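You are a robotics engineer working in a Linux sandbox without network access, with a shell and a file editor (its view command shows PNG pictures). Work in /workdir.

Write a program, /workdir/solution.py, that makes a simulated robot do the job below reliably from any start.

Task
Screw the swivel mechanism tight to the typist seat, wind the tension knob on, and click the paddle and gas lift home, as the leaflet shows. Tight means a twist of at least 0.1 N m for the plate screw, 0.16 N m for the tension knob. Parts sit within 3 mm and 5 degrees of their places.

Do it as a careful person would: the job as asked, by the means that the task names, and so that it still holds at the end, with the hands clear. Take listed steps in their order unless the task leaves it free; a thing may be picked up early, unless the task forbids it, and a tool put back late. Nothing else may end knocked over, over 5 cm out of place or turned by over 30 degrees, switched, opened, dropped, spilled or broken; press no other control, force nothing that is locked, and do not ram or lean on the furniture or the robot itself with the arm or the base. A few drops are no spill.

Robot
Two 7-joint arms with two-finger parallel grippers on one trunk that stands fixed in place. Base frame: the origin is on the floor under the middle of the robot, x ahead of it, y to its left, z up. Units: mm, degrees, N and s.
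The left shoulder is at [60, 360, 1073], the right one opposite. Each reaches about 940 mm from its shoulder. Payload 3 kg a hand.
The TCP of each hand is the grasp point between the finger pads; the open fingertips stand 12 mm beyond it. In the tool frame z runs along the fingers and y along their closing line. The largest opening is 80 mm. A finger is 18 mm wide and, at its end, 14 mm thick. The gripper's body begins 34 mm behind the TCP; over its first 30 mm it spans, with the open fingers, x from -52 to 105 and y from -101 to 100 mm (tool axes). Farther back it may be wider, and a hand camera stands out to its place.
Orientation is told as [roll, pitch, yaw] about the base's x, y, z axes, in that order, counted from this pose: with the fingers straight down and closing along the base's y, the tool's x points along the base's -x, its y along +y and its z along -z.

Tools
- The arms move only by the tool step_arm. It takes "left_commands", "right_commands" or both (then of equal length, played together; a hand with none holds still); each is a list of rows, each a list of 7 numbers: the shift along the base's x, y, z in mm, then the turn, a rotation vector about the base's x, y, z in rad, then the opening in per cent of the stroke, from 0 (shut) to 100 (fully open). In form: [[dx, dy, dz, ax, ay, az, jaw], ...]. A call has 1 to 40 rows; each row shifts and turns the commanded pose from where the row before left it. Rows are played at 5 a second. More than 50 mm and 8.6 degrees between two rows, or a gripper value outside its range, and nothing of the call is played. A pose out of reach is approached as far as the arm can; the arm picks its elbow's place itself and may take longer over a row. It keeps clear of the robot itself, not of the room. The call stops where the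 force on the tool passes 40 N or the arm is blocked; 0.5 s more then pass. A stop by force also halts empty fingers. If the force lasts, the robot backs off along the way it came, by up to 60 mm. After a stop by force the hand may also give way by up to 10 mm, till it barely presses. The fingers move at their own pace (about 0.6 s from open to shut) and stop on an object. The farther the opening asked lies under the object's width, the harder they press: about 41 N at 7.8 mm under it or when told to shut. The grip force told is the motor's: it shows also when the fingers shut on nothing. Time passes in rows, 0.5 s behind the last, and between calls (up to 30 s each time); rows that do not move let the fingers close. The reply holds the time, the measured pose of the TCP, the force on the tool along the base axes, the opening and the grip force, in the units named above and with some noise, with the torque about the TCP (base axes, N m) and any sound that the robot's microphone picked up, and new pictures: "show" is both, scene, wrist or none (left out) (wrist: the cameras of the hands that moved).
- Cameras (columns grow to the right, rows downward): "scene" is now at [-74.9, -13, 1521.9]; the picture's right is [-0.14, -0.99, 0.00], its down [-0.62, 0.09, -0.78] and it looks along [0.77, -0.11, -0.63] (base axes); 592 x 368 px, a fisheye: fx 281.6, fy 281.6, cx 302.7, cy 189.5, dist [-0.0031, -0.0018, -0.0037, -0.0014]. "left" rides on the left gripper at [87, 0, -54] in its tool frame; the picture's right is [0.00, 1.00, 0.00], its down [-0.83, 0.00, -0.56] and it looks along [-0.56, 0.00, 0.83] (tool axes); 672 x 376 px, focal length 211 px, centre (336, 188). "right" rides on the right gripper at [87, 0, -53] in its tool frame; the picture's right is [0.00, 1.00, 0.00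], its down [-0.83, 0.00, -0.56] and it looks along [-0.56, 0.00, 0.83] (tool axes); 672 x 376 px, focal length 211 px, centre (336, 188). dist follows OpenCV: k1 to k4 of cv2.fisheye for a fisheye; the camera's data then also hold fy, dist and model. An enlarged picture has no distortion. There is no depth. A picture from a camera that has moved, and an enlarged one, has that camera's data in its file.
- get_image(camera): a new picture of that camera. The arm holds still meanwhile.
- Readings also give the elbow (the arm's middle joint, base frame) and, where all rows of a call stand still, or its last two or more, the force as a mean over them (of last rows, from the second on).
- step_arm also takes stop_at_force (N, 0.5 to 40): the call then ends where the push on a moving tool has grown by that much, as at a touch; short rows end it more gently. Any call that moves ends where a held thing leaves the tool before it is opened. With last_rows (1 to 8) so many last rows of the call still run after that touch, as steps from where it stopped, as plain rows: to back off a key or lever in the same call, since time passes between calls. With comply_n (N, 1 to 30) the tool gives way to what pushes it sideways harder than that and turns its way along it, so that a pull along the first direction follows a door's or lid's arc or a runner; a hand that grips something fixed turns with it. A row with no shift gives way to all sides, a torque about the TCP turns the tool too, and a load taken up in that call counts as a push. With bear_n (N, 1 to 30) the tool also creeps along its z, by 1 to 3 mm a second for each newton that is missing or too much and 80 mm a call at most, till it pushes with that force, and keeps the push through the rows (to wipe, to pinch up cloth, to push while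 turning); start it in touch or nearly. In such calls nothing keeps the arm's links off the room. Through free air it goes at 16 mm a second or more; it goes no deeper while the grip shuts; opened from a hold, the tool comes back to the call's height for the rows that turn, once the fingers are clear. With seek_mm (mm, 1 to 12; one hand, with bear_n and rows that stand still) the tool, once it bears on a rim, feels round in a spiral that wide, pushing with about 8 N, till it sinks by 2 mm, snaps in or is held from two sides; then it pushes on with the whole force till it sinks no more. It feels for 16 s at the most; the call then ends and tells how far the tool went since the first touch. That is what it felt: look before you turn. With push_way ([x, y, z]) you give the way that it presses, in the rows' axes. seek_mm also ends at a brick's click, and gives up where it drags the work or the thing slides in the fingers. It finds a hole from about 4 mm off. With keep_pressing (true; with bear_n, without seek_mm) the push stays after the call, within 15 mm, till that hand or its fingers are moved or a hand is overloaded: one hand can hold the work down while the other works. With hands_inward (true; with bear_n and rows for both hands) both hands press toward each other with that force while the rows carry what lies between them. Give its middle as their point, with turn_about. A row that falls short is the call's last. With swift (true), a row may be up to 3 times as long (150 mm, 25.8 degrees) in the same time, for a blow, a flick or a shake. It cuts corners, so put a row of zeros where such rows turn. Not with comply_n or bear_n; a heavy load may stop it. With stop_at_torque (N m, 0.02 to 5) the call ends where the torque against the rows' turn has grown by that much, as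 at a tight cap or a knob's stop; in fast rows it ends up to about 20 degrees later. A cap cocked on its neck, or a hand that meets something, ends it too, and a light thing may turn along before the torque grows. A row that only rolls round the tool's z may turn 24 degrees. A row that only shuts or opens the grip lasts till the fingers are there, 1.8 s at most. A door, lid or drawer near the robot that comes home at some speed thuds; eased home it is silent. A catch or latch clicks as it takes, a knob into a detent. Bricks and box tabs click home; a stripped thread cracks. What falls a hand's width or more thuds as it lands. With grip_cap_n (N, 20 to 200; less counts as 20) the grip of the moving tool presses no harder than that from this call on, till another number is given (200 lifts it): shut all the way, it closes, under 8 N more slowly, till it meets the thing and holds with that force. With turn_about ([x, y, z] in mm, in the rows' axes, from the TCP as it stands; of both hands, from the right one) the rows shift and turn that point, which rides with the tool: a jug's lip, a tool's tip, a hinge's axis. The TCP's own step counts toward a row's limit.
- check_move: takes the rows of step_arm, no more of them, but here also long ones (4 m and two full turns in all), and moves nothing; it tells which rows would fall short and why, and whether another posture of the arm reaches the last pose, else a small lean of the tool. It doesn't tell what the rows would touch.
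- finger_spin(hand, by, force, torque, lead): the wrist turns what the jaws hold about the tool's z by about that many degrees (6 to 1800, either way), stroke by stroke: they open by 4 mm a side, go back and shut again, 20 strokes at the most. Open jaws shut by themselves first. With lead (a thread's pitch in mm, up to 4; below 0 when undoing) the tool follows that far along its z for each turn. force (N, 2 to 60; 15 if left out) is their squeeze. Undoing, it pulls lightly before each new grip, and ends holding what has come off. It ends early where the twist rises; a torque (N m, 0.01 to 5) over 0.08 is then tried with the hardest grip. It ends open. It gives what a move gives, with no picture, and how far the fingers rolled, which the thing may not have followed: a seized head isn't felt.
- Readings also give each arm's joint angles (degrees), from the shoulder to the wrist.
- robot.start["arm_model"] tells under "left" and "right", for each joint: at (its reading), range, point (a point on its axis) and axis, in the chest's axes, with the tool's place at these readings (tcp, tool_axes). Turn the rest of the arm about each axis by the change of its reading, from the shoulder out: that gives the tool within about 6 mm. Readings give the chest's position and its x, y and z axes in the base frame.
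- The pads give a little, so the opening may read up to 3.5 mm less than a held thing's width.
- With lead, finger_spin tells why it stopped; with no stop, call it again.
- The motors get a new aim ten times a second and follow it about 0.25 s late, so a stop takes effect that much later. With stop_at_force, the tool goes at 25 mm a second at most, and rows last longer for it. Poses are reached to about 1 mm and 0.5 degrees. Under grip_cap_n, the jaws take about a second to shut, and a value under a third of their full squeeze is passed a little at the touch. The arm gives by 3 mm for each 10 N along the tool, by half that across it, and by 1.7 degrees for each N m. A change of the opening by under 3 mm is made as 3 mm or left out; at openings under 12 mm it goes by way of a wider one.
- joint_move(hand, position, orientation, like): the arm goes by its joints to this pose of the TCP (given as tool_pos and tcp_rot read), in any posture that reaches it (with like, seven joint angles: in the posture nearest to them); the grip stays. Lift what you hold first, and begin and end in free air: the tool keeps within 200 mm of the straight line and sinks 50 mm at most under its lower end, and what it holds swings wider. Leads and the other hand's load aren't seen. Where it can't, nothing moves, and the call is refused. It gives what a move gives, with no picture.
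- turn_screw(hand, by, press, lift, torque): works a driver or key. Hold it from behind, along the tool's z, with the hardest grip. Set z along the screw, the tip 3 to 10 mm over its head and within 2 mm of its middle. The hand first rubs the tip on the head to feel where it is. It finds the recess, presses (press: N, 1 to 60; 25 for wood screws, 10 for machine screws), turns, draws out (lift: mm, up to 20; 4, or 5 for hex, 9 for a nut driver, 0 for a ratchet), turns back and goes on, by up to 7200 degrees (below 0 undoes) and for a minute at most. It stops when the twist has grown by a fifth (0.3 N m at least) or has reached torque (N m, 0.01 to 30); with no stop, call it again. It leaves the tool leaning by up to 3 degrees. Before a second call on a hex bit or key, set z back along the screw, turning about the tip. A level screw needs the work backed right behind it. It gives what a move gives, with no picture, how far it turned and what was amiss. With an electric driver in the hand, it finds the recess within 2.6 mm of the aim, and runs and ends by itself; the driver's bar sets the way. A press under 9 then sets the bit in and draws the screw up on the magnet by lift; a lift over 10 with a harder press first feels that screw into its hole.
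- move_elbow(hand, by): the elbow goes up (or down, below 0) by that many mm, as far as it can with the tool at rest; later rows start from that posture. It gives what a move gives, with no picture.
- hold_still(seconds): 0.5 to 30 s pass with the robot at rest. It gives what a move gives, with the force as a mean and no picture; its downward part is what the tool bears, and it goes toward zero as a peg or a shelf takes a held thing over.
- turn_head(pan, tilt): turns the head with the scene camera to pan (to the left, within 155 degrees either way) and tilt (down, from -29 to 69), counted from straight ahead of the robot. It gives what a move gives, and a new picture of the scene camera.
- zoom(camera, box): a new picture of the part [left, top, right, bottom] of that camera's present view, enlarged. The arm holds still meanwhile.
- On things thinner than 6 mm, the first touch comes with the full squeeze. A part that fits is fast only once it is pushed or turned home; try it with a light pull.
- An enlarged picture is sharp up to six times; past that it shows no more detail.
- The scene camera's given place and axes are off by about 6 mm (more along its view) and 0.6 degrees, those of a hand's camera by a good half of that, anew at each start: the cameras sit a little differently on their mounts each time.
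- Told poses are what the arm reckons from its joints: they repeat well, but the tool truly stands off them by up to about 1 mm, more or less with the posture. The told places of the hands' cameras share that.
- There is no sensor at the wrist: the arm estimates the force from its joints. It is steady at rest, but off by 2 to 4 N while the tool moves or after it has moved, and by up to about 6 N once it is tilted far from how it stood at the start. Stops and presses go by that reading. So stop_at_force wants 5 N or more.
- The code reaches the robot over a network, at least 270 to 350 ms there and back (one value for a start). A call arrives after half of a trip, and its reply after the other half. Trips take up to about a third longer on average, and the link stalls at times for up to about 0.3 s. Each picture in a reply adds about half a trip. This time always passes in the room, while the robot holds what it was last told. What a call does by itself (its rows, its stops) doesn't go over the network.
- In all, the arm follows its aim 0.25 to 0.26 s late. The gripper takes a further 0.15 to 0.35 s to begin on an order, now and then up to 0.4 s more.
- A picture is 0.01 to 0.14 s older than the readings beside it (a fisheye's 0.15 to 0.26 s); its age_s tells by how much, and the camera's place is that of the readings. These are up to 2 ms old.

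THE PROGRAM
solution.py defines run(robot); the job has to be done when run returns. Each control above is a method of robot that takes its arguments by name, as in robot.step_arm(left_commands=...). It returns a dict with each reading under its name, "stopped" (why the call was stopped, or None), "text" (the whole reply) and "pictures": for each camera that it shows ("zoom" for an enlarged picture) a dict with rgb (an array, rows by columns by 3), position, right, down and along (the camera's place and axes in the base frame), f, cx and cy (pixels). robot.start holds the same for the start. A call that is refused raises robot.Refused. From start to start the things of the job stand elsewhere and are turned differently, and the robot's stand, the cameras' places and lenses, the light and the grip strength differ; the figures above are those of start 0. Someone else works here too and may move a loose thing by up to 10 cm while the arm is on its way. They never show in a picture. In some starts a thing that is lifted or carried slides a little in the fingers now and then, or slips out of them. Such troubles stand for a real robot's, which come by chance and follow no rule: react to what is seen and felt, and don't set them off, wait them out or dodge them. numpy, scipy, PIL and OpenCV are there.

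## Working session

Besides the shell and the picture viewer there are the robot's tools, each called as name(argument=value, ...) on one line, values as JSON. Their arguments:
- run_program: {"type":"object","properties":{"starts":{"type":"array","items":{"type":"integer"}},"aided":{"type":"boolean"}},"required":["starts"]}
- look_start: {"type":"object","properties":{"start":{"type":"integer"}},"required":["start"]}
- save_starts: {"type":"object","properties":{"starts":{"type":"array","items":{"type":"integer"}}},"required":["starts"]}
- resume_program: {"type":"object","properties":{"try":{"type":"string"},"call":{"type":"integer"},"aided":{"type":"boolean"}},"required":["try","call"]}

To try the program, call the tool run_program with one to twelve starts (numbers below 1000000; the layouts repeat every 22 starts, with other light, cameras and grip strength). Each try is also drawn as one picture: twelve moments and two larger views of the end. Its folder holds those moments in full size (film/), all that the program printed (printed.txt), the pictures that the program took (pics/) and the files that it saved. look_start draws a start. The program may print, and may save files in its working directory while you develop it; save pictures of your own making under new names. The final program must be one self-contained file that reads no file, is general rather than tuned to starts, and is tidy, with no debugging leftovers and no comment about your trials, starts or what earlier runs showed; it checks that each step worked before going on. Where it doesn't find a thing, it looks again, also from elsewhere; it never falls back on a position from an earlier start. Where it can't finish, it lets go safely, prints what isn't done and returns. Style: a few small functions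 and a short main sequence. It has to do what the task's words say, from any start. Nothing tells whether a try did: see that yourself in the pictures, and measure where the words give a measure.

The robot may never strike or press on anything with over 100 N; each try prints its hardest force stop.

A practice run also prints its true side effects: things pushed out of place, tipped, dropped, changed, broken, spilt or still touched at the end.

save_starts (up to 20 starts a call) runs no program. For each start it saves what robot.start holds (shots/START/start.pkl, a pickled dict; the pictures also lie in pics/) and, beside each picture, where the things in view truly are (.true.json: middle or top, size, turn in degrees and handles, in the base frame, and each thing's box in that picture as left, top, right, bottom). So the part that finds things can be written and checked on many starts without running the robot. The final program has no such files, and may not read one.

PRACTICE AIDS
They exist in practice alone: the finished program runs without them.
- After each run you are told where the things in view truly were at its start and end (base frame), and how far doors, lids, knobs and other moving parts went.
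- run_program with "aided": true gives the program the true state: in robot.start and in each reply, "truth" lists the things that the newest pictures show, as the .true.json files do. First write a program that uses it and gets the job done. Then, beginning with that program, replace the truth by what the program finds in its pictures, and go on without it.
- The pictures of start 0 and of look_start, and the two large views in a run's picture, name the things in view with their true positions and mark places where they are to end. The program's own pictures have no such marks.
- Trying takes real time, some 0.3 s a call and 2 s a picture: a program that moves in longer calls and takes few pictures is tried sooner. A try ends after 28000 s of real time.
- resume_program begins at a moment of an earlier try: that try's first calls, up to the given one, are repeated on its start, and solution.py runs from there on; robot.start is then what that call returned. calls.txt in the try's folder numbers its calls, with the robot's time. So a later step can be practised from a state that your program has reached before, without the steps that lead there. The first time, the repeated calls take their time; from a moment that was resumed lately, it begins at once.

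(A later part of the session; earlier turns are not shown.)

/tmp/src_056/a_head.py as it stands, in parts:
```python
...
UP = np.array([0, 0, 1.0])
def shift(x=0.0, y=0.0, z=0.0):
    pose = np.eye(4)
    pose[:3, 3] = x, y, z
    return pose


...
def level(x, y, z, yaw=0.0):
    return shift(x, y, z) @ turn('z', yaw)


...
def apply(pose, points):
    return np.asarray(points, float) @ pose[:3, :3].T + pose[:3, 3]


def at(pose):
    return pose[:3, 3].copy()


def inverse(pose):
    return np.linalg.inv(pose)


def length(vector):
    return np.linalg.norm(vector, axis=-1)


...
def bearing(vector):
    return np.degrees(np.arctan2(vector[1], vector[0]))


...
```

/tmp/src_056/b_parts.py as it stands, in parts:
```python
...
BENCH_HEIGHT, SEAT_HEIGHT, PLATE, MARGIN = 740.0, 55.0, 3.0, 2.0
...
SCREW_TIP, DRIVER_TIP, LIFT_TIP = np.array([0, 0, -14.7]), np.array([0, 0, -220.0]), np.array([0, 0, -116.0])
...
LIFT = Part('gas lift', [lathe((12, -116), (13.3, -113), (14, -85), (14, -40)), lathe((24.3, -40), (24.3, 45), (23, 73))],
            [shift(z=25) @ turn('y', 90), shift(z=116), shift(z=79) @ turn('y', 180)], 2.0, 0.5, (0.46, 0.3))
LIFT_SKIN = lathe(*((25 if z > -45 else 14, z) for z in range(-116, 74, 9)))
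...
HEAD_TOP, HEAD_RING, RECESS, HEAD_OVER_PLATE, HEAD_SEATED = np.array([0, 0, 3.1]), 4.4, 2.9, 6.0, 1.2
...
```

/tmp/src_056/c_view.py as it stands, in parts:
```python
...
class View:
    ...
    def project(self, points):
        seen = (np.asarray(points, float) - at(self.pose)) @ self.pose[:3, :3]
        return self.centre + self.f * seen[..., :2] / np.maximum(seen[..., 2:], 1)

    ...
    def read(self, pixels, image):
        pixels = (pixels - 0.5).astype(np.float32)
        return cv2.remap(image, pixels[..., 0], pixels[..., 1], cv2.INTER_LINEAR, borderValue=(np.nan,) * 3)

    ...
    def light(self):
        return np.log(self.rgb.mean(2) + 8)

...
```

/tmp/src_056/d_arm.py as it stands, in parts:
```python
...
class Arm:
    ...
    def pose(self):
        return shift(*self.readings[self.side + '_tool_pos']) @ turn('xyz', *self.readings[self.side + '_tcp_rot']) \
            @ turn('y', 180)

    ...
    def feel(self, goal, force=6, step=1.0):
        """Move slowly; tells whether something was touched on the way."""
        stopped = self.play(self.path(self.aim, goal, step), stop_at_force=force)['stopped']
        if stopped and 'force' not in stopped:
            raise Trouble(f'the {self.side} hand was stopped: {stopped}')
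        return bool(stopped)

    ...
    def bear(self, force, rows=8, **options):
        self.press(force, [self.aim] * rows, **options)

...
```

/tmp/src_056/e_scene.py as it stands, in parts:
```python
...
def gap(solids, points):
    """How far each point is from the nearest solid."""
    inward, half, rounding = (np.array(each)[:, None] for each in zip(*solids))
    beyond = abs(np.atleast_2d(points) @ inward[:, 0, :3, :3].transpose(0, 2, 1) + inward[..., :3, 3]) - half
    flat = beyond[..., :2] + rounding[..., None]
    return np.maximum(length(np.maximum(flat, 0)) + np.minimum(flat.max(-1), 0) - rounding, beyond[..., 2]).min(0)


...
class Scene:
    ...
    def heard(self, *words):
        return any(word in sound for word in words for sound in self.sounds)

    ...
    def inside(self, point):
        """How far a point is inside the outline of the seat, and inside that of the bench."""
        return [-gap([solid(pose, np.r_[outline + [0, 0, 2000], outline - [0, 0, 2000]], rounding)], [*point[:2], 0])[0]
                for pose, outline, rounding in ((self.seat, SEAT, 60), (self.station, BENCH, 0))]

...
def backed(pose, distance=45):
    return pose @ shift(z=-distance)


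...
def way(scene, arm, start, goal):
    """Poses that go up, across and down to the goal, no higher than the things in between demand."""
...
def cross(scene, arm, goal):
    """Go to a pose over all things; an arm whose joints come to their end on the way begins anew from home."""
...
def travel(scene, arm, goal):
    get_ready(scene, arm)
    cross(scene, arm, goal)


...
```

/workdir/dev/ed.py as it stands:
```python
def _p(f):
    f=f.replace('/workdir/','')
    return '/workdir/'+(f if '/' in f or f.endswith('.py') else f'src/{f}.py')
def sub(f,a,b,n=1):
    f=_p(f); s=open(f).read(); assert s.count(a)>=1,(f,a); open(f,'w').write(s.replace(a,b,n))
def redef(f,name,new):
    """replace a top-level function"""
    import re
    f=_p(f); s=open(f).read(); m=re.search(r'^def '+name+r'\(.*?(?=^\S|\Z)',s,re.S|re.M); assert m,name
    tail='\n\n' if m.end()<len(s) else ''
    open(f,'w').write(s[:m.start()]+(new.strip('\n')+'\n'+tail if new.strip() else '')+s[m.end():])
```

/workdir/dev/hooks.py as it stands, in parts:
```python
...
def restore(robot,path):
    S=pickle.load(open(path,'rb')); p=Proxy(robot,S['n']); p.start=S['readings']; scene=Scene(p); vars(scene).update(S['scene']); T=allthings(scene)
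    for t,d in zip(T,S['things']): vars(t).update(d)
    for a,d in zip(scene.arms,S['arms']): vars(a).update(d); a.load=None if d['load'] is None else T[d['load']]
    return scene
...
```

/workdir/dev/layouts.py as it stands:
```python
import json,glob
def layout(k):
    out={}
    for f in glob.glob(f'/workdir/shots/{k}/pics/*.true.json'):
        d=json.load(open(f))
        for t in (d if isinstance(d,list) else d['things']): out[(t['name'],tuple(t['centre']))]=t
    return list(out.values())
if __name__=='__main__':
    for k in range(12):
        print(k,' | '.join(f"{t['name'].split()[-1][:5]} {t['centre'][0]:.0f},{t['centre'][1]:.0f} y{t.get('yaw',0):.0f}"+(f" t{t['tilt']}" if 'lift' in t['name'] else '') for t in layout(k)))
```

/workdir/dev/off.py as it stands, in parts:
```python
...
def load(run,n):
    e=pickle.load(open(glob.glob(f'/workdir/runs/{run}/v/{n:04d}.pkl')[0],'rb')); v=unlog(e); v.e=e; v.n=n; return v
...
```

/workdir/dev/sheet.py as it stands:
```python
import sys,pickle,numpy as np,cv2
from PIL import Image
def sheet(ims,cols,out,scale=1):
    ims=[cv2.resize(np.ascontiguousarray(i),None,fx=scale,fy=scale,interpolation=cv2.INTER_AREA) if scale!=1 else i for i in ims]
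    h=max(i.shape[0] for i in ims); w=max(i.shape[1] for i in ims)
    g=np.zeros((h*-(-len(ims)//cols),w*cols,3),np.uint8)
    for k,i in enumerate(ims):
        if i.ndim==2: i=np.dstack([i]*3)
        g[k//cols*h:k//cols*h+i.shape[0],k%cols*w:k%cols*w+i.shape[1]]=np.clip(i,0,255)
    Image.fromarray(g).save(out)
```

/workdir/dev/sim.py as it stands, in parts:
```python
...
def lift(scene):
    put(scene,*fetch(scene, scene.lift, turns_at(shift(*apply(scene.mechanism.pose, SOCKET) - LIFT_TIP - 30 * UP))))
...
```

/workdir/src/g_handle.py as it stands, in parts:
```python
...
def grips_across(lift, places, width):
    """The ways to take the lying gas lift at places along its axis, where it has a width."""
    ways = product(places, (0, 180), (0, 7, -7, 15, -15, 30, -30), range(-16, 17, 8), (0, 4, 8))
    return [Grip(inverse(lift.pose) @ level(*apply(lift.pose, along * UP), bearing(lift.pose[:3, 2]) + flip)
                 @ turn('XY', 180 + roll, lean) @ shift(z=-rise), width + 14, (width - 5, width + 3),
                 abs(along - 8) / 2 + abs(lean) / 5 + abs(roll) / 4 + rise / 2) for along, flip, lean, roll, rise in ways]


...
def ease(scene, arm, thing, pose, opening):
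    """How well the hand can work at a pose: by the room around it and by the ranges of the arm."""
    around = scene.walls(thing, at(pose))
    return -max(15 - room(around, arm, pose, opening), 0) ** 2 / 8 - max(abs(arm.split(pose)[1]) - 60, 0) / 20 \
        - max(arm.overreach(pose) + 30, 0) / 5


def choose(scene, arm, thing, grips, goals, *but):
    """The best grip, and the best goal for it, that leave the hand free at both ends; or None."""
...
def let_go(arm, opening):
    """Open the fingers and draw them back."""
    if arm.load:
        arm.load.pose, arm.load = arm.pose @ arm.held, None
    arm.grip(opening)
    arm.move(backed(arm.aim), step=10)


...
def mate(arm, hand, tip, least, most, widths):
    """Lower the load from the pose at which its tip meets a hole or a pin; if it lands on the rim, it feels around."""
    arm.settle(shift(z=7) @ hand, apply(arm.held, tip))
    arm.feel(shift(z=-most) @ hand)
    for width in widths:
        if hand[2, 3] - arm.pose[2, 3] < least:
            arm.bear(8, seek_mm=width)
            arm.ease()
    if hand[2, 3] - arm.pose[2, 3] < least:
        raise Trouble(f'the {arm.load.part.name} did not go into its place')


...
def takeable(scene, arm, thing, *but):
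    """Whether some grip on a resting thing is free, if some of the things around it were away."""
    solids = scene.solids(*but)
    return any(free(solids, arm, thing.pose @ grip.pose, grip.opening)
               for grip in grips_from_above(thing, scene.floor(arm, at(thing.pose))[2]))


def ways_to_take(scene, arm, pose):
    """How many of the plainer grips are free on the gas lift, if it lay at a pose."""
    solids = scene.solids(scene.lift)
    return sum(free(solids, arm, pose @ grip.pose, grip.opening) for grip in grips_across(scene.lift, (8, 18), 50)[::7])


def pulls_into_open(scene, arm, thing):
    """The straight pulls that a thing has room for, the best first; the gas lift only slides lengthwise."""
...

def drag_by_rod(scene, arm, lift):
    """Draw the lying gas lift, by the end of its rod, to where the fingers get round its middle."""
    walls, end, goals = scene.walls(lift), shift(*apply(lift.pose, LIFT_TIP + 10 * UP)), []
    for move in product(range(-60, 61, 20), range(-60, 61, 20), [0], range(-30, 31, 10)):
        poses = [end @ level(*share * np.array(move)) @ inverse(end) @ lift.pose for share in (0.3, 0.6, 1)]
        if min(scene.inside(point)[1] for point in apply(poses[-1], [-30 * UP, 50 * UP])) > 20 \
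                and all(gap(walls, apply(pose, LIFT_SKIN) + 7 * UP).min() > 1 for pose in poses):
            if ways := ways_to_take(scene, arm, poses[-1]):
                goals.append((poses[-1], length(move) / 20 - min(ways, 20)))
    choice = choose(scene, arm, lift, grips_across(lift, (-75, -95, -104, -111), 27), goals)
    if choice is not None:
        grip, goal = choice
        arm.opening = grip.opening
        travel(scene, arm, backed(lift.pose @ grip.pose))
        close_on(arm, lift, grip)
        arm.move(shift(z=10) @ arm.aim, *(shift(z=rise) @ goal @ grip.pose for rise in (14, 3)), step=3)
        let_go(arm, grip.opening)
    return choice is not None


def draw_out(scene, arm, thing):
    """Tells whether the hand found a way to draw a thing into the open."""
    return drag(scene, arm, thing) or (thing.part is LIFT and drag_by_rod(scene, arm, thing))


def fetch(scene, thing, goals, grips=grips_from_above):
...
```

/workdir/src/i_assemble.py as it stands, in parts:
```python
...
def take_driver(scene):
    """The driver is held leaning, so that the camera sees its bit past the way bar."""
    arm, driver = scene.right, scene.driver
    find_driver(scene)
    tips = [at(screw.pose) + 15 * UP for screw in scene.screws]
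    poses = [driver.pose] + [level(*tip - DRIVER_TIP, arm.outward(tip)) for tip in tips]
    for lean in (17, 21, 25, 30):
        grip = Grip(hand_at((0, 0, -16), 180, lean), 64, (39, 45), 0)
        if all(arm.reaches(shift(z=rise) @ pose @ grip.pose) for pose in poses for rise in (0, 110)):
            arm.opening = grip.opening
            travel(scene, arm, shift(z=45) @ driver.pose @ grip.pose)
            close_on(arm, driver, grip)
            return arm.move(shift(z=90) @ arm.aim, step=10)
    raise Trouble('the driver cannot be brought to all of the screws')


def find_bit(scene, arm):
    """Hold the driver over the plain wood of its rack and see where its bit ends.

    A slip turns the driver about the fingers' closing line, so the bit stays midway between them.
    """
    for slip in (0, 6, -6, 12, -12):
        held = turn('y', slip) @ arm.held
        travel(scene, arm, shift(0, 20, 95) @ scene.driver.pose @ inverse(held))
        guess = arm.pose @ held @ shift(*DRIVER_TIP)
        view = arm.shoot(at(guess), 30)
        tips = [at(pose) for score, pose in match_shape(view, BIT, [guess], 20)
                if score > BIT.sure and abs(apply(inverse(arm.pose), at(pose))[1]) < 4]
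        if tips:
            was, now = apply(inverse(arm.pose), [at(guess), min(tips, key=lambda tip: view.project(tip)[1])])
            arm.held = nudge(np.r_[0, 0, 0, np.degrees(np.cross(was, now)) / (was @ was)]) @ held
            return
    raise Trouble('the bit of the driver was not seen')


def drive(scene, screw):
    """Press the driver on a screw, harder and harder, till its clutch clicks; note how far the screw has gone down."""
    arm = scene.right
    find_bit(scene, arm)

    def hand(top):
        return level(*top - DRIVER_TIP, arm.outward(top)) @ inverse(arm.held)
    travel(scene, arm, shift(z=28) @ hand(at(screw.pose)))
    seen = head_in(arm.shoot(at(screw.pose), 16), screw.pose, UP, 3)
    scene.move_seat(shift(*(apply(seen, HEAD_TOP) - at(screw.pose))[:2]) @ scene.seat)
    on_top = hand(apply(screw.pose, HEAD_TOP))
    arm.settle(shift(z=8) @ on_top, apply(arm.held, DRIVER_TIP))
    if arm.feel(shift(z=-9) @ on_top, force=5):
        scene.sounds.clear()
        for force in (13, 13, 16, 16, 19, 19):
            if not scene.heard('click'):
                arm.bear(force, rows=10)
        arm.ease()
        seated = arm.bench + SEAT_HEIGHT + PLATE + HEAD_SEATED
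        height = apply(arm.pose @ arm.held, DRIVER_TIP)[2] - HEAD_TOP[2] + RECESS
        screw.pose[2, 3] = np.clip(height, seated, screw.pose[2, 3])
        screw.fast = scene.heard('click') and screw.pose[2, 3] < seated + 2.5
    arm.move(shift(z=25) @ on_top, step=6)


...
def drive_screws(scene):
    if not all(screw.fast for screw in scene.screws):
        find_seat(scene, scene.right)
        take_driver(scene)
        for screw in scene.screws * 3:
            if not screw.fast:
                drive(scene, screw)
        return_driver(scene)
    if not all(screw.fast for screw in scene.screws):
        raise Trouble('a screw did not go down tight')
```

```bash
cd /workdir; cat dev/fake.py | head -70; cat dev/plan.py | head -50; cat dev/sim.py | head -80
```

```text
# kinematic stand-in for planning tests: perception is replaced by the stored poses
exec(open('/workdir/dev/off.py').read())
import time
class Fake:
    Refused=type('Refused',(Exception,),{})
    def __init__(s,readings): s.start=dict(readings); s.r=dict(readings); s.n=0; s.rows=0; s.worst=-999; s.truth=[]
    def joint_move(s,**k): s.r[k["hand"]+"_joint angles"]=[0]*7; return dict(s.r,stopped=None,text="")
    def check_move(s,**k): return dict(text='every row is in reach')
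    def step_arm(s,**k):
        s.n+=1
        for side in('left','right'):
            rows=k.get(side+'_commands') or []
            assert len(rows)<=40
            for r in rows:
                assert length(r[:3])<=50.01 and length(r[3:6])<=np.radians(8.6),r
                s.r[side+'_tool_pos']=np.add(s.r[side+'_tool_pos'],r[:3])
                s.r[side+'_tcp_rot']=(Rotation.from_rotvec(r[3:6])*Rotation.from_euler('xyz',s.r[side+'_tcp_rot'],degrees=True)).as_euler('xyz',degrees=True)
                s.r[side+'_gripper_width']=r[6]*.8; s.rows+=1
        return dict(s.r,stopped=None,text='')
def take(scene,arm,thing,grip):
    arm.opening=grip.opening
    travel(scene, arm, backed(thing.pose @ grip.pose))
    arm.feel(thing.pose@grip.pose,step=4); arm.grip(np.mean(grip.widths))
    arm.load,arm.held=thing,inverse(grip.pose); LOG.append(f'{arm.side[0]}:{thing.part.name.split()[-1]}({grip.cost:.0f})')
def find(scene,arm,thing): look(scene,arm,scene.floor(arm,at(thing.pose)),15+1.25*extent(thing.part))
def find_seat(scene,arm): look(scene,arm,at(scene.seat),110)
Arm.shoot=lambda s,p,h:None
LOG=[]
h=open('/workdir/dev/hooks.py').read()
exec(h[h.index('def allthings'):h.index('def wrapf')].replace("p=Proxy(robot,S['n']); p.start=S['readings']","p=Fake(S['readings'])"))
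def why(scene,arm,pose,opening,*but):
    names=[n for n in FIXTURES]+['seat']+[t.part.name for t in scene.things() for _ in t.solids()]
    out=[(round(room([s],arm,pose,opening),1),n) for s,n in zip(scene.solids(),names)]
    return sorted(out)[:3],round(arm.overreach(pose)),round(arm.split(pose)[1])
from layouts import layout
def make(k,rng):
    S=pickle.load(open(f'/workdir/shots/{k}/start.pkl','rb')); scene=Scene(Fake(S)); T={}
    for t in layout(k): T.setdefault(t['name'],[]).append(t)
    g=lambda n:T[n][0]; c=lambda n:g(n)['centre'][:2]
    scene.seat=level(*c('typist seat'),795,g('typist seat')['yaw'])
    scene.station=shift(*c('electric cross screwdriver'),740); scene.driver.pose=scene.station@DRIVER.rests[0]
    scene.mechanism.pose=level(*c('swivel mechanism'),740,g('swivel mechanism')['yaw'])@shift(-24)
    scene.knob.pose=shift(*c('tension knob'),740)
    scene.paddle.pose=level(*c('lever paddle'),740,g('lever paddle')['yaw']-90)@shift(0,-29)
    l=g('short gas lift'); scene.lift.pose=level(*l['centre'][:2],740,l['yaw']+(0 if k==0 else 81 if k==5 else rng.uniform(0,360)))@LIFT.rests[0 if l['tilt']>45 else 1]@shift(z=19*(l['tilt']>45))
    scene.screws=[Thing(SCREW,level(*t['centre'][:2],740,rng.uniform(0,360))@shift(5.7)@SCREW.rests[0]) for t in T['plate screw']]
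    for a in scene.arms: a.move(a.home)
    return scene
def why2(scene,arm,pose,opening,but=()):
    names=[n for n in FIXTURES]+['seat']+[t.part.name for t in scene.things() if t not in but for _ in t.solids()]
    P=np.vstack([HAND,fingers(opening)]); out=[]
    for s,n in zip(scene.solids(*but),names):
        g=gap([s],apply(pose,P)); out.append((round(float(g.min()),1),n,P[g.argmin()].round().astype(int).tolist()))
    return [o for o in sorted(out) if o[0]<5]

_draw=draw_seat
def draw_seat(scene,hands,way): LOG.append(f'seat{way[:2].round()}'); _draw(scene,hands,way)
_drag=drag
def drag(scene,arm,thing):
    f=Arm.feel; Arm.feel=lambda s,goal,**k:(f(s,goal,**k),True)[1]
    try: r=_drag(scene,arm,thing)
    finally: Arm.feel=f
    LOG.append(f'drag {thing.part.name} {r}'); return r
exec(open('/workdir/dev/fake.py').read())
from PIL import Image, ImageDraw
def plan(scene,title='',s=0.45,extra=()):
    W,H=int(1250*s),int(620*s); im=Image.new('RGB',(W,H),'white'); d=ImageDraw.Draw(im)
    def px(p): p=np.atleast_2d(p); return [(float((660-q[1])*s),float((1080-q[0])*s)) for q in p]
    def poly(P,fill,outline=None): P=np.asarray(P); d.polygon(px(P[hull(P[:,:2])]),fill=fill,outline=outline)
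    poly(apply(scene.station,BENCH),(235,225,200))
    for n,f in FIXTURES.items():
        if n!='bench': poly(apply(scene.station,f),(220,170,100))
    poly(apply(scene.seat,np.vstack([ring(60,0,x,y) for x in(-115,115) for y in(-102,102)])),(150,150,150))
    for h in apply(scene.seat,HOLES): u=px(h)[0]; d.ellipse([u[0]-2,u[1]-2,u[0]+2,u[1]+2],fill='yellow')
    for t in scene.things():
        for p in t.part.pieces: poly(apply(t.pose,p),{'screw':'blue','driver':'red','gas lift':(0,90,0)}.get(t.part.name,'black'),'blue' if t.part is SCREW else None)
    for P in extra: poly(P,None,'magenta')
    d.text((3,3),title,fill='red'); return im
def grid(ims,cols,name='/workdir/my/a.png'):
    W,H=ims[0].size; out=Image.new('RGB',(W*cols,H*((len(ims)+cols-1)//cols)),'white')
    for i,im in enumerate(ims): out.paste(im,(i%cols*W,i//cols*H))
    out.save(name)
def surveyed(k): return restore(None,f'/workdir/runs/048_start{k+22}/ck_survey.pkl' if k<12 else f'/workdir/runs/050_start{k}/ck_survey.pkl')
# fast planner test: no perception, no travel
exec(open('/workdir/dev/plan.py').read())
import copy
def cross(scene,arm,goal): arm.aim=goal; r=arm.robot.r; r[arm.side+'_tool_pos']=at(goal); r[arm.side+'_tcp_rot']=Rotation.from_matrix((goal@turn('y',-180))[:3,:3]).as_euler('xyz',degrees=True); arm.readings.update(r)
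def get_ready(scene,arm): pass
def can_visit(scene,arm,*p): return True
def find(scene,arm,t): pass
def find_seat(scene,arm): pass
def take(scene,arm,thing,grip):
    arm.opening=grip.opening; cross(scene,arm,thing.pose@grip.pose); arm.opening=np.mean(grip.widths)
    arm.load,arm.held=thing,inverse(grip.pose); LOG.append(f'{arm.side[0]}:{thing.part.name.split()[-1]}({grip.cost:.0f})')
def put(scene,arm,goal): arm.load.pose=goal; arm.load=None; return arm.aim
def close_on(arm,thing,grip): arm.load,arm.held=thing,inverse(grip.pose); LOG.append('rod')
def draw_seat(scene,hands,pull): LOG.append(f'seat{pull[:2].round().astype(int)}'); scene.move_seat(shift(*pull)@scene.seat)
def bare(scene):
    for a in scene.arms: a.load=None
def random_scene(seed):
    rng=np.random.default_rng(seed); s=surveyed(1); U=rng.uniform; s.left.bench=s.right.bench=740
    s.station=shift(805,rng.choice([-363,-313,-263,-213,-163]),740); s.driver.pose=s.station@DRIVER.rests[0]; o=at(s.station)
    for t in (s.mechanism,s.knob,s.paddle,s.lift,*s.screws): t.pose=None
    fixed=apply(s.station,np.vstack([FIXTURES[n] for n in('rack','strip')]))
    while True:
        s.seat=level(*o+[U(-100,-28),U(226,306),55],-90+np.clip(rng.normal(0,4),-9,9))
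        if gap([solid(s.seat,SEAT*[1,1,2]+[0,0,50],60)],fixed).min()>0: break
    def place(t,xs,ys,rest,least,pts=None):
        for _ in range(5000):
            p=level(*o+[U(*xs),U(*ys),0],U(0,360))@rest
            P=apply(p,cloud(t.part)) if pts is None else pts(p)
            if s.inside(at(p))[0]<0 and gap(s.walls(t,at(p)),P).min()>least: t.pose=p; return
        raise Exception('no place')
    place(s.mechanism,(-190,-85),(555,640),shift(-24),19); place(s.knob,(-10,140),(465,715),shift(),22); place(s.paddle,(-36,130),(520,665),shift(0,-29),26)
    place(s.lift,(-265,-66),(-161,0),LIFT.rests[1] if rng.random()<.1 else LIFT.rests[0]@shift(z=18.5),1,lambda p:apply(p,LIFT_SKIN)+[0,0,6])
    for t in s.screws:
        while t.pose is None or gap([solid(s.lift.pose,LIFT.pieces[1])],t.points()).min()<5:
            lift,s.lift.pose=s.lift.pose,None; place(t,(-280,-60),(-163,340),shift(5.7)@SCREW.rests[0],rng.choice([2,12,12,15,18])); s.lift.pose=lift
    return s
def mech(scene):
    m=scene.mechanism
    if pick(scene,scene.left,m,[(scene.seat,0)]) is None: raise Trouble('mechanism')
    put(scene,scene.left,scene.seat); m.fitted=True
def screws(scene):
    for k in np.argsort(apply(scene.seat, HOLES)[:, 1]):
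        foot = apply(scene.mechanism.pose, HOLES[k]); screw = min((each for each in scene.screws if not each.fitted), key=lambda each: length(at(each.pose) - foot))
        arm,goal=fetch_screw(scene,screw,k); put(scene,arm,shift(*foot+9*UP)); screw.fitted=True
def driver(scene):
    take_driver(scene); scene.right.load=None
def knob(scene):
    stud = scene.mechanism.pose @ shift(*STUD); arm,goal=fetch(scene,scene.knob,turns_at(stud),upright_grips); put(scene,arm,shift(z=-KNOB_TRAVEL)@goal)
def paddle(scene):
    tab = scene.mechanism.pose @ shift(*TAB); arm,goal=fetch(scene,scene.paddle,[(tab @ turn('z', -90), 0)], side_grips); put(scene,arm,shift(z=-17)@goal)
def lift(scene):
    put(scene,*fetch(scene, scene.lift, turns_at(shift(*apply(scene.mechanism.pose, SOCKET) - LIFT_TIP - 30 * UP))))
def find_driver(scene): pass
def sink_lift(scene,mouth):
    arm,goal=fetch(scene, scene.lift, turns_at(shift(*mouth - LIFT_TIP - 30 * UP))); put(scene,arm,goal); LOG.append('BLOCK')
def simulate(name,scene,steps=None,tries=2):
    out=[]; t0=time.time(); first=plan(scene,name,.42)
    for step in steps or (lay_screws,bring_seat_near,mech,screws,driver,knob,paddle,lift):
        for scene.tries in range(tries):
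            LOG.clear()
            try: step(scene); err=None
            except Trouble as e: err=e; bare(scene)
            if step not in(mech,screws,driver) or err: out.append(' '.join(LOG)+(f' !{err}' if err else ''))
            if not err: break
        if err: break
    print(name,'FAIL '+step.__name__ if err else 'ok',round(time.time()-t0),'|'.join(out).replace('screw','s')[:420],flush=True)
    if err: grid([first,plan(scene,name+' end',.42)],2,f'/tmp/fail_{name}.png')
    return scene
def get(name): return surveyed(int(name)) if name.isdigit() else random_scene(int(name[1:]))
if sys.argv[0].endswith('sim.py'):
    for name in sys.argv[1:]: simulate(name,get(name))
```

```bash
cd /workdir; for s in 45 46 47 48 49 50 52 53 54 55 56 62; do echo "== $s: $(grep -o 'driven # [0-9]* [A-Za-z]* [-0-9.]*' runs/056_start$s/printed.txt | cut -d' ' -f3- | tr '\n' ';')"; done; sed -n '/CHECKPOINT set_screws/,/CHECKPOINT drive_screws/p' runs/056_start48/printed.txt | cut -c1-150 | head -50
```

```text
== 45: 401 True 1.8;412 True 1.6;424 True 1.5;439 True 1.8;
== 46: 473 True 1.2;485 True 1.2;499 True 1.2;512 True 1.2;
== 47: 380 True 1.2;394 False 3.0;409 True 1.2;427 False 3.2;445 False 3.0;462 False 3.2;478 True 1.2;492 True 1.2;
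== 48: 394 False 3.0;407 True 1.2;426 False 3.3;441 True 1.2;456 False 3.0;469 True 1.2;490 False 3.0;529 True 2.1;
== 49: 412 True 1.2;428 True 1.2;440 True 1.2;455 False 3.4;467 True 1.2;
== 50: 444 False 3.4;461 True 1.2;477 True 1.2;491 False 2.9;507 False 3.3;516 True 1.2;529 True 1.2;
== 52: 398 True 1.2;414 True 1.2;432 True 1.2;450 True 1.2;
== 53: 396 True 1.9;409 True 1.9;425 True 1.8;437 True 1.9;
== 54: 412 True 1.2;427 False 3.5;441 True 1.2;454 True 1.2;462 False 3.5;476 False 3.5;559 False 3.5;569 True 1.2;
== 55: 367 True 1.6;383 True 1.6;396 True 1.9;407 True 1.7;
== 56: 427 True 1.2;439 True 1.2;457 True 1.2;469 True 1.2;
== 62: 405 True 1.2;419 True 1.2;437 True 1.2;500 True 1.5;
CHECKPOINT set_screws call 366 clock 809.2
   #369 joint_move > 
 inspect 371 mechanism True [663.6  69.4 795.1] y-89.4 []
seat right [663.7  69.1 795.1] y-89.0 []
driver [ 804.6 -213.7  740.1] []
   head 382 (array([-2.6,  1.2, -0. ]), array([10.3, -7.3]))
   feel drive # 386 True [-0.2 -0.   8. ] [ 1.2 -0.8 -1.6]
  driven # 394 False 3.0
   head 398 (array([ 1.7, -1.2,  0.1]), array([-13.4,  -1.1]))
   feel drive # 402 True [-0.4  0.7  6.1] [ 0.5 -1.4  0. ]
   #405 step_arm > heard: click
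  driven # 407 True 1.2
   head 411 (array([-1.6,  0.4, -0.2]), array([-2.1,  0.3]))
   feel drive # 418 True [0.8 0.8 8.2] [ 1.8 -1.3 -1. ]
  driven # 426 False 3.3
   head 430 (array([ 1.8, -0.7,  0.7]), array([-9.2, -1. ]))
   feel drive # 436 True [-0.6 -1.1  8. ] [ 0.2 -1.2 -0.9]
   #439 step_arm > heard: click
  driven # 441 True 1.2
   head 445 (array([ 0. , -0.2,  0.2]), array([-14. , -11.7]))
   feel drive # 448 True [0.6 1.4 6.3] [ 0.9 -0.8 -0.4]
  driven # 456 False 3.0
   head 460 (array([0.2, 0.5, 0.6]), array([-18.5,  -2.9]))
   feel drive # 466 True [-1.1 -0.4  6.4] [ 1.4 -2.  -1. ]
   #467 step_arm > heard: click
  driven # 469 True 1.2
   head 473 (array([-0.3,  1.1,  0.6]), array([-3.9,  0.2]))
   feel drive # 482 True [-0.4 -0.5  6.4] [ 0.  -1.1 -3.3]
  driven # 490 False 3.0
   feel mate # 502 True [0.7 0.5 3.7] [ 0.6 -0.8 -1.8]
  mate driver # 502 [  0.7   0.5 -66.3]
TROUBLE # 504 drive_screws
drive_screws: a screw did not go down tight
 RECOVERED # 507
 inspect 509 mechanism True [659.9  67.3 795.1] y-91.0 []
seat right [660.   67.  795.1] y-90.6 []
driver [ 804.6 -213.7  740.1] []
   head 520 (array([-0.7,  0.7,  0.3]), array([-15.2, -12.6]))
   feel drive # 526 True [ 0.3 -0.3  7.4] [-0.1 -1.8 -1. ]
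   #527 step_arm > heard: click
  driven # 529 True 2.1
   feel mate # 537 True [-0.2  0.4 58.5] [-0.6 -1.3 -2.7]
   #538 step_arm > the right tool went since the first touch: [-0.4, 1.9, 0.0]
   bear mate 8 [ 805.6 -211.9  951.3] [ 0.3 -3.4  6. ]
  mate driver # 539 [ -0.2   2.5 -64.8]
CHECKPOINT drive_screws call 541 clock 1251.3
```

```bash
cd /workdir; sed -n '/CHECKPOINT set_screws/,/CHECKPOINT drive_screws/p' runs/056_start62/printed.txt | cut -c1-170 | tail -38
```

```text
seat right [663.5 -33.4 795.1] y-89.6 []
driver [ 805.  -313.5  740.1] []
   head 393 (array([-0.8, -1.9,  0. ]), array([-0.7,  9.1]))
   feel drive # 400 True [ 0.  -0.1  7.9] [ 0.  -2.6 -2.4]
   #403 step_arm > heard: click
  driven # 405 True 1.2
   head 409 (array([-1.7,  0.4, -0.2]), array([-2. , -8.7]))
   feel drive # 414 True [0.4 0.  5.4] [ 2.4 -1.1 -1.3]
   #417 step_arm > heard: click
  driven # 419 True 1.2
   head 423 (array([ 0.5,  0.3, -0.1]), array([ 5.4, -8.4]))
   feel drive # 432 True [0.6 0.4 6.8] [ 1.7 -1.  -1.8]
   #435 step_arm > heard: click
  driven # 437 True 1.2
TROUBLE # 447 find_bit < drive < drive_screws
drive_screws: the bit of the driver was not seen
   feel mate # 458 True [-0.1  0.2 66.8] [ 0.8 -1.8 -1.8]
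   #459 step_arm > the right tool went since the first touch: [0.2, 2.6, -0.2]
   bear mate 8 [ 806.  -311.4 1012.7] [ 0.  -1.6  5.8]
   #461 step_arm > the right tool went since the first touch: [-2.1, -4.9, -0.1]
   bear mate 8 [ 804.  -316.5 1012.6] [ 2.6 -0.4  6. ]
  mate driver # 462 [-2.  -3.1 -3.7]
drive_screws: the driver did not go into its place
   feel mate # 471 True [ 0.6 -0.   2.9] [ 1.2 -1.1 -0.7]
  mate driver # 471 [  0.6  -0.  -67.1]
 RECOVERED # 474
 inspect 476 mechanism True [660.4 -33.6 795.1] y-90.9 []
seat right [660.4 -34.  795.1] y-91.4 []
driver [ 805.  -313.5  740.1] []
   head 487 (array([-1.2,  0.5, -0.2]), array([ 5.8, -1.6]))
   feel drive # 495 True [ 0.5 -0.1  7.6] [ 1.6 -0.9 -0.6]
   #498 step_arm > heard: click
  driven # 500 True 1.5
   feel mate # 507 True [ 1.7 -0.  58.9] [ 0.9 -2.3 -1.5]
   #508 step_arm > the right tool went since the first touch: [-0.5, -0.2, -54.0] | stopped in row 8 (right hand): it sank and bears again, or is held from two sides; the
   bear mate 8 [ 807.1 -314.9  951.1] [ 1.8 -1.2 -1.6]
  mate driver # 509 [  1.7  -0.4 -65. ]
CHECKPOINT drive_screws call 511 clock 1272.6
```

```bash
cd /workdir; grep -n "fingers missed the driver" runs/05[4-6]*/printed.txt | cut -c1-120; grep -n -B3 -A3 "fingers missed the driver" runs/056_start62/printed.txt | cut -c1-170 | head -40
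```

```text
runs/056_start62/printed.txt:114:drive_screws: the fingers missed the driver
runs/056_start62/printed.txt:120:drive_screws: the fingers missed the driver
runs/056_start62/printed.txt:126:drive_screws: the fingers missed the driver
111-seat right [663.4 -33.4 795.1] y-89.5 []
112-driver [ 805.  -313.5  740.1] []
113-TROUBLE # 357 close_on < take_driver < drive_screws
114:drive_screws: the fingers missed the driver
115- RECOVERED # 360
116- inspect 362 mechanism True [663.4 -32.9 795.1] y-89.1 []
117-seat right [663.4 -33.3 795.1] y-89.5 []
118-driver [ 805.  -313.5  740.1] []
119-TROUBLE # 367 close_on < take_driver < drive_screws
120:drive_screws: the fingers missed the driver
121- RECOVERED # 370
122- inspect 372 mechanism True [662.9 -32.6 795.1] y-89.1 []
123-seat right [662.9 -33.  795.1] y-89.5 []
124-driver [ 805.  -313.5  740.1] []
125-TROUBLE # 377 close_on < take_driver < drive_screws
126:drive_screws: the fingers missed the driver
127- RECOVERED # 380
128- inspect 382 mechanism True [663.4 -32.9 795.1] y-89.2 []
129-seat right [663.5 -33.4 795.1] y-89.6 []
```

```bash
cd /workdir; cat > /tmp/e.py <<'E'
exec(open('/workdir/dev/ed.py').read())
sub('i_assemble','64, (39, 45), 0)','64, (39, 54), 0)')
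sub('i_assemble','at(pose))[1]) < 4]','at(pose))[1]) < 8.5]')
sub('i_assemble','scene.screws * 3','scene.screws * 5')
sub('i_assemble','''    """Press the driver on a screw, harder and harder, till its clutch clicks; note how far the screw has gone down."""
''','''    """Press the driver on a screw till its clutch clicks, and note how far the screw has gone down.

    Without a click the bit has missed the recess or jumped out of it, and stands on the head or beside it.
    """
''')
sub('i_assemble','''    if arm.feel(shift(z=-9) @ on_top, force=5):
        scene.sounds.clear()
        for force in (13, 13, 16, 16, 19, 19):
            if not scene.heard('click'):
                arm.bear(force, rows=10)
        arm.ease()
        seated = arm.bench + SEAT_HEIGHT + PLATE + HEAD_SEATED
        height = apply(arm.pose @ arm.held, DRIVER_TIP)[2] - HEAD_TOP[2] + RECESS
        screw.pose[2, 3] = np.clip(height, seated, screw.pose[2, 3])
        screw.fast = scene.heard('click') and screw.pose[2, 3] < seated + 2.5
''','''    if arm.feel(shift(z=-17) @ arm.aim, force=5):
        scene.sounds.clear()
        for force in (16, 19):
            if not scene.heard('click'):
                arm.bear(force, rows=30)
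        arm.ease()
        seated = arm.bench + SEAT_HEIGHT + PLATE + HEAD_SEATED
        proud = apply(arm.pose @ arm.held, DRIVER_TIP)[2] - HEAD_TOP[2] + RECESS * scene.heard('click') - seated
        if proud > -3:
            screw.pose[2, 3] = np.clip(seated + proud, seated, screw.pose[2, 3])
        screw.fast = scene.heard('click') and proud < 2.5
''')
sub('g_handle','''    arm.feel(shift(z=-most) @ hand)
''','''    arm.feel(shift(z=-7 - most) @ arm.aim)
''')
redef('g_handle','drag_by_rod','''def drag_by_rod(scene, arm, lift):
    """Draw the lying gas lift, by its rod, to where the fingers get round its middle."""
    walls, end = scene.walls(lift), shift(*apply(lift.pose, LIFT_TIP + 10 * UP))
    goals = [(shift(*pull) @ lift.pose, rank - 10) for rank, pull in enumerate(pulls_into_open(scene, arm, lift))]
    for move in product(range(-60, 61, 20), range(-60, 61, 20), [0], range(-30, 31, 10)):
        poses = [end @ level(*share * np.array(move)) @ inverse(end) @ lift.pose for share in (0.3, 0.6, 1)]
        if min(scene.inside(point)[1] for point in apply(poses[-1], [-30 * UP, 50 * UP])) > 20 \\
                and all(gap(walls, apply(pose, LIFT_SKIN) + 7 * UP).min() > 1 for pose in poses):
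            if ways := ways_to_take(scene, arm, poses[-1]):
                goals.append((poses[-1], length(move) / 20 - min(ways, 20)))
    for along in (-75, -95, -104, -111, -55):
        if choice := choose(scene, arm, lift, grips_across(lift, [along], 27), goals):
            grip, goal = choice
            arm.opening = grip.opening
            travel(scene, arm, backed(lift.pose @ grip.pose))
            close_on(arm, lift, grip)
            arm.move(shift(z=10) @ arm.aim, *(shift(z=rise) @ goal @ grip.pose for rise in (14, 3)), step=3)
            let_go(arm, grip.opening)
            return True
    return False
''')
redef('g_handle','draw_out','''def draw_out(scene, arm, thing):
    """Tells whether the hand found a way to draw a thing into the open; a new try begins with the other way."""
    ways = [drag_by_rod, drag] if thing.part is LIFT else [drag]
    return any(way(scene, arm, thing) for way in ways[::(-1) ** scene.tries])
''')
E
python3 /tmp/e.py; cat > /tmp/t.py <<'E'
import sys; sys.argv=['x']
exec(open('/workdir/dev/sim.py').read())
def close_on(arm,thing,grip): arm.load,arm.held=thing,inverse(grip.pose); LOG.append(f'rod {at(grip.pose)} cost {grip.cost:.0f}')
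for r in ('056_start56','056_start62','054_start40','054_start51','050_start19','050_start21','050_start12','054_start34'):
    s=restore(None,f'/workdir/runs/{r}/ck_survey.pkl'); LOG.clear(); t=time.time(); p=s.lift.pose.copy()
    print(r,at(p),round(bearing(p[:3,2])),'takeable',takeable(s,s.right,s.lift),'rod',drag_by_rod(s,s.right,s.lift),LOG,at(s.lift.pose),round(bearing(s.lift.pose[:3,2])),takeable(s,s.right,s.lift),round(time.time()-t))
E
OMP_NUM_THREADS=1 python3 /tmp/t.py
```

```text
056_start56 [ 640.96 -373.98  764.7 ] -180 takeable False rod True ['rod [ -7.63   2.19 -74.03] cost 51'] [ 580.96 -374.02  767.7 ] -180 True 2
056_start62 [ 730.89 -331.44  765.1 ] -100 takeable False rod False [] [ 730.89 -331.44  765.1 ] -100 False 4
054_start40 [ 730.54 -331.95  764.5 ] -101 takeable False rod False [] [ 730.54 -331.95  764.5 ] -101 False 4
054_start51 [ 545.24 -467.65  764.8 ] 79 takeable True rod True ['rod [  0.  -0. -75.] cost 42'] [ 545.24 -487.65  767.8 ] 79 True 2
050_start19 [ 728.2  -342.41  764.9 ] 82 takeable False rod True ['rod [ -7.43   2.13 -77.07] cost 52'] [ 711.28 -461.21  767.9 ] 82 True 3
050_start21 [ 685.7  -322.86  765.1 ] -103 takeable False rod True ['rod [ -7.63  -2.19 -54.03] cost 41'] [ 684.02 -385.28  768.1 ] -93 True 6
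050_start12 [ 641.56 -373.36  764.9 ] -180 takeable False rod True ['rod [ -7.63   2.19 -74.03] cost 51'] [ 581.56 -373.82  767.9 ] -180 True 2
054_start34 [ 639.79 -372.02  764.5 ] -179 takeable False rod True ['rod [ -7.63   2.19 -74.03] cost 51'] [ 579.8  -372.58  767.5 ] -179 True 2
```

```bash
cd /workdir; cat /tmp/hold2.py; diff /tmp/src_056/g_handle.py src/g_handle.py | grep -A12 "check_hold\|def place" | head -40; OMP_NUM_THREADS=1 python3 /tmp/hold2.py | cut -c1-150; sed -n '/^def fit_outline/,/^def [a-z_]*(/p;/^def darkest/,/^def [a-z_]*(/p;/^def outline/,/^def [a-z_]*(/p' src/c_view.py
```

```text
exec(open('/workdir/dev/off.py').read())
import types,time
ims=[]
for r,n in pickle.load(open('/tmp/holds.pkl','rb')):
    v=load(r,n); e=v.e; arm=types.SimpleNamespace(pose=e['tcp'],held=e['held'],shoot=lambda p,h:v)
    t0=time.time(); check_hold(arm); d=inverse(e['held'])@arm.held
    print(r,n,'tip',apply(arm.held,LIFT_TIP)-apply(e['held'],LIFT_TIP),'axis',np.degrees(np.arcsin(arm.held[2,2])).round(1),np.degrees(np.arcsin(arm.held[1,2])).round(1),'was',np.degrees(np.arcsin(e['held'][2,2])).round(1),round(time.time()-t0,1))
    im=bright(v.rgb).astype(np.uint8).copy()
    for p in v.project(apply(e['tcp']@arm.held,outline(v,LIFT.pieces,e['tcp']@arm.held,5)[0])): cv2.circle(im,(int(p[0]),int(p[1])),1,(255,0,255),-1)
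    ims.append(label(im[:,130:542],f'{r[-2:]}:{n}'))
sheet(ims,6,'/tmp/a.png',.62)
050_start16 542 tip [-21.02   1.3   67.33] axis -29.6 -0.4 was -0.0 0.9
050_start16 570 tip [-1.77  2.96 18.39] axis -6.8 -1.2 was -0.0 0.9
050_start16 618 tip [-3.72  2.47  9.65] axis -3.9 -1.0 was -0.0 0.8
050_start16 652 tip [-2.18  5.05  4.14] axis -0.5 -2.5 was -0.0 0.8
050_start16 687 tip [12.32  2.59 29.04] axis -11.4 -1.1 was -0.0 0.8
050_start17 548 tip [-1.06  2.8   0.21] axis -0.3 -1.0 was -0.0 0.7
050_start19 592 tip [-1.73 -0.02  0.19] axis -0.1 0.3 was -0.0 0.8
054_start36 584 tip [ 0.08  0.16 -1.24] axis 0.7 -0.1 was -0.0 0.8
054_start38 523 tip [-0.33 -1.05 -0.37] axis 0.1 0.2 was -0.0 0.8
054_start42 167 tip [ 0.9   0.49 -8.63] axis 3.2 0.2 was -0.0 0.6
054_start51 755 tip [ 3.15 -0.43 11.  ] axis -2.5 -0.2 was -0.0 0.8
056_start45 561 tip [-3.35 -0.33  0.59] axis -6.7 -0.1 was -7.0 0.8
056_start46 634 tip [ 1.96  0.51 -4.75] axis 2.3 -0.2 was -0.0 0.7
056_start48 640 tip [ 0.59  1.35 -2.18] axis 1.5 -0.2 was -0.0 0.7
056_start49 167 tip [ 0.99  0.68 -4.58] axis 1.7 -0.4 was -0.0 0.7
056_start50 651 tip [ 0.2  -0.58 -2.87] axis -5.7 0.3 was -7.0 0.7
056_start52 557 tip [-0.6   0.32 -4.08] axis 1.8 0.2 was -0.0 0.7
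056_start53 568 tip [ 1.58  0.19 -4.36] axis 1.8 -0.3 was -0.0 0.7
056_start54 693 tip [ 0.98 -5.58  4.36] axis -2.0 2.6 was -0.0 0.7
056_start54 725 tip [ 0.92  0.93 -3.77] axis -5.8 -0.2 was -7.0 0.7
056_start55 554 tip [-0.14 -0.79 -5.04] axis 2.2 0.4 was -0.0 0.7
056_start62 618 tip [ 9.31  8.88 19.81] axis -39.8 -3.2 was -30.0 0.7
056_start62 692 tip [-1.68  3.43 -3.71] axis 16.5 -1.7 was 15.0 1.3
def outline(view, pieces, pose, spacing):
    """Points of the part that lie on its outline in the view, and the outward normals there."""
    flats = [view.project(apply(pose, piece)) for piece in pieces]
    hulls = [flat[hull(flat)].astype(np.float32) for flat in flats]
    points, normals = [], []
    for piece, flat in zip(pieces, flats):
        order = hull(flat)
        order = np.r_[order, order[0]]
        run = np.r_[0, np.cumsum(length(np.diff(flat[order], axis=0)))]
        for s in np.arange(spacing / 2, run[-1], spacing):
            k = np.searchsorted(run, s) - 1
            share, (a, b) = (s - run[k]) / (run[k + 1] - run[k]), order[k:k + 2]
            edge = flat[b] - flat[a]
            normal = np.array([edge[1], -edge[0]]) / length(edge)
            probe = tuple(map(float, flat[a] + share * edge + 1.5 * normal))
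            if all(cv2.pointPolygonTest(other, probe, False) < 0 for other in hulls):
                points.append(piece[a] + share * (piece[b] - piece[a]))
                normals.append(normal)
    return np.array(points), np.array(normals)


def edges_near(view, pieces, pose, window, bright):
def fit_outline(view, pieces, place, stiffness, windows, bright=False):
    """The pose place(x) that fits the edges in the view best; the stiffness holds each part of x near zero."""
    x = np.zeros(len(stiffness))
    for window in windows:
        points, normals, found, weights = edges_near(view, pieces, place(x), window, bright)

        def misses(x):
            return np.r_[((view.project(apply(place(x), points)) * normals).sum(1) - found) * weights, x * stiffness]
        x = least_squares(misses, x, loss='cauchy', f_scale=window / 5).x
    return place(x)


def darkest(view, poses):
def darkest(view, poses):
    """Of some poses of the gas lift, the one at which the outline of its black body is the darkest inside."""
    light = view.light()
    middle = cv2.threshold((40 * light).astype(np.uint8), 0, 1, cv2.THRESH_OTSU)[0] / 40
    light = np.clip(light, middle - 0.5, middle + 0.5)
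    rims = blur(light, 5) - light

    def score(pose):
        mask, rod_in_front = np.zeros(light.shape, np.uint8), (at(view.pose) - at(pose)) @ pose[:3, 2] < -40
        for piece in (1, 0)[:1 + rod_in_front]:
            flat = view.project(apply(pose, LIFT.pieces[piece] * [0.97, 0.97, 1])) - 0.5
            cv2.fillConvexPoly(mask, (16 * flat[hull(flat)]).astype(np.int32), piece, shift=4)
        return cv2.mean(rims, mask)[0] * cv2.countNonZero(mask)
    return max(poses, key=score)
```

View /tmp/a.png

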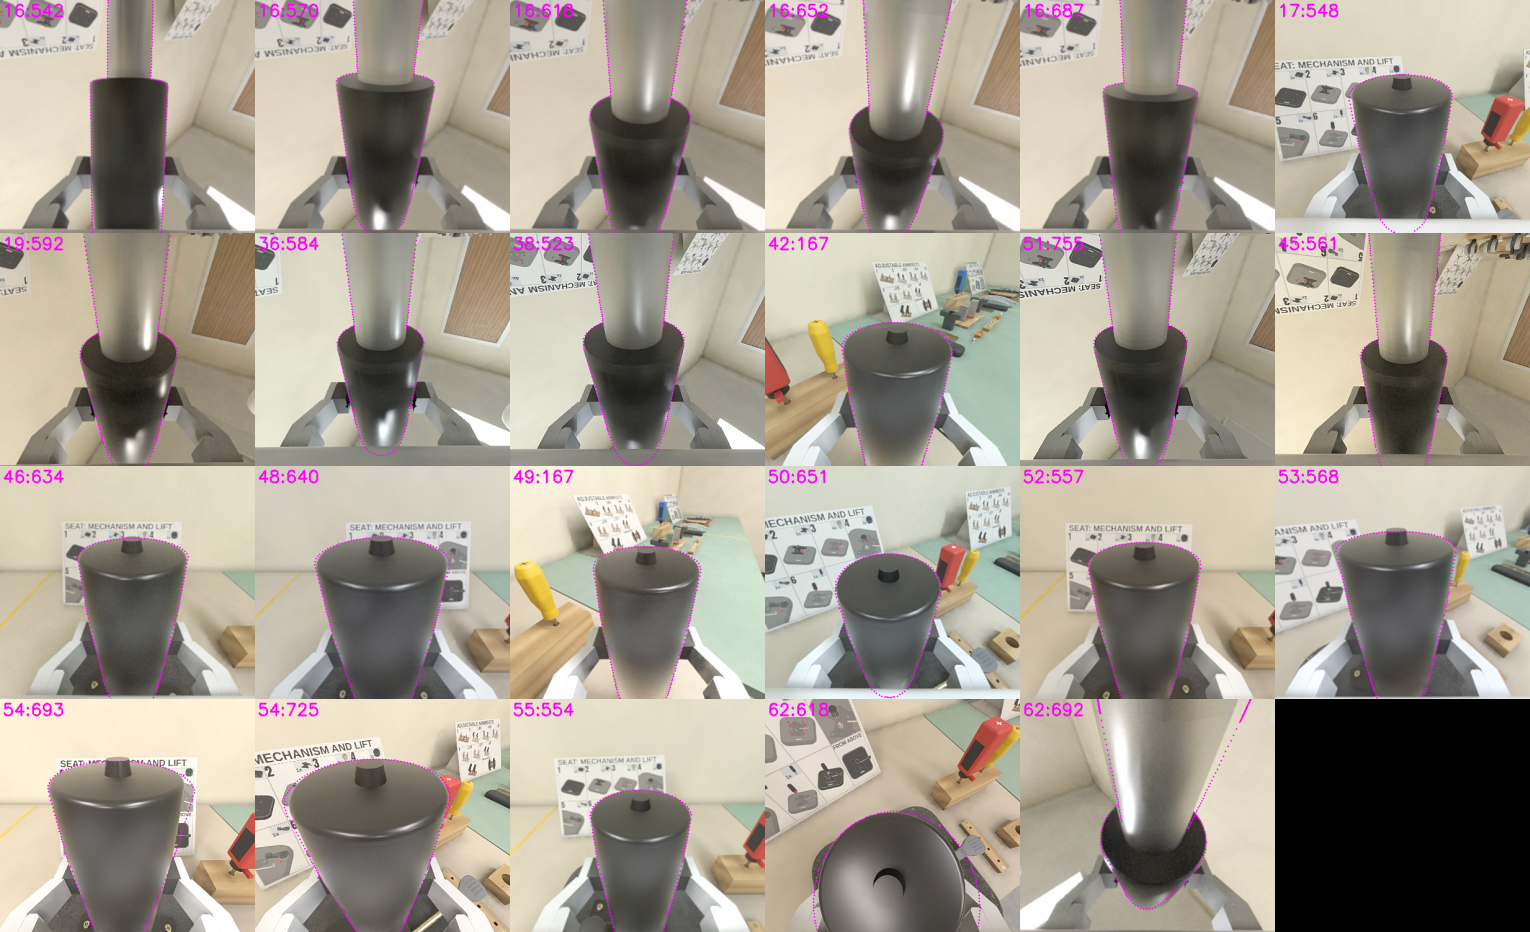

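```bash
cd /workdir; cat > /tmp/s.py <<'E'
exec(open('/workdir/dev/off.py').read())
# width profile of the lying lift's body from views from above
import re
out=[]
for r in ('056_start45','056_start46','056_start48','056_start52','056_start53','056_start55','056_start50'):
    txt=open(f'/workdir/runs/{r}/printed.txt').read()
    m=re.findall(r'inspect (\d+) gas lift True \[ *([-\d.]+) +([-\d.]+) +([-\d.]+)\] y([-\d.]+)',txt)[0]
    n,x,y,z,yaw=int(m[0]),*map(float,m[1:])
    if z>770: continue
    v=load(r,n); pose=level(x,y,z-25,yaw)@LIFT.rests[0]; L=v.light()
    side=np.cross(pose[:3,2],UP); row=[]
    for a in (-30,-10,10,20,30,40,50,60,68):
        c=apply(pose,a*UP); ray=c-at(v.pose); s=np.cross(pose[:3,2],ray); s/=length(s); rr=[]
        for sg in (1,-1):
            t=np.arange(16,30,.1); u=v.project(c+np.outer(t*sg,s))-.5
            p=cv2.remap(L.astype(np.float32),u[:,0].astype(np.float32)[None],u[:,1].astype(np.float32)[None],cv2.INTER_CUBIC)[0]
            g=np.gradient(cv2.GaussianBlur(p[None],(0,0),5)[0]); e=t[g.argmax()]; d=length(ray-pose[:3,2]*(ray@pose[:3,2])); rr.append(e*d/np.hypot(e,d))
        row.append(round(np.mean(rr),1))
    print(r,n,row)
E
python3 /tmp/s.py
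```

```text
056_start45 55 [np.float64(24.2), np.float64(24.3), np.float64(24.1), np.float64(24.1), np.float64(24.0), np.float64(23.9), np.float64(23.6), np.float64(22.8), np.float64(22.7)]
056_start46 53 [np.float64(23.9), np.float64(23.9), np.float64(23.8), np.float64(23.8), np.float64(23.8), np.float64(23.7), np.float64(23.4), np.float64(22.9), np.float64(22.4)]
056_start48 53 [np.float64(24.2), np.float64(24.2), np.float64(24.1), np.float64(23.9), np.float64(25.1), np.float64(24.1), np.float64(23.6), np.float64(23.0), np.float64(22.5)]Traceback (most recent call last):
  File "/tmp/s.py", line 7, in <module>
    m=re.findall(r'inspect (\d+) gas lift True \[ *([-\d.]+) +([-\d.]+) +([-\d.]+)\] y([-\d.]+)',txt)[0]
      ~~~~~~~~~~~~~~~~~~~~~~~~~~~~~~~~~~~~~~~~~~~~~~~~~~~~~~~~~~~~~~~~~~~~~~~~~~~~~~~~~~~~~~~~~~~~~~~^^^
IndexError: list index out of range
```

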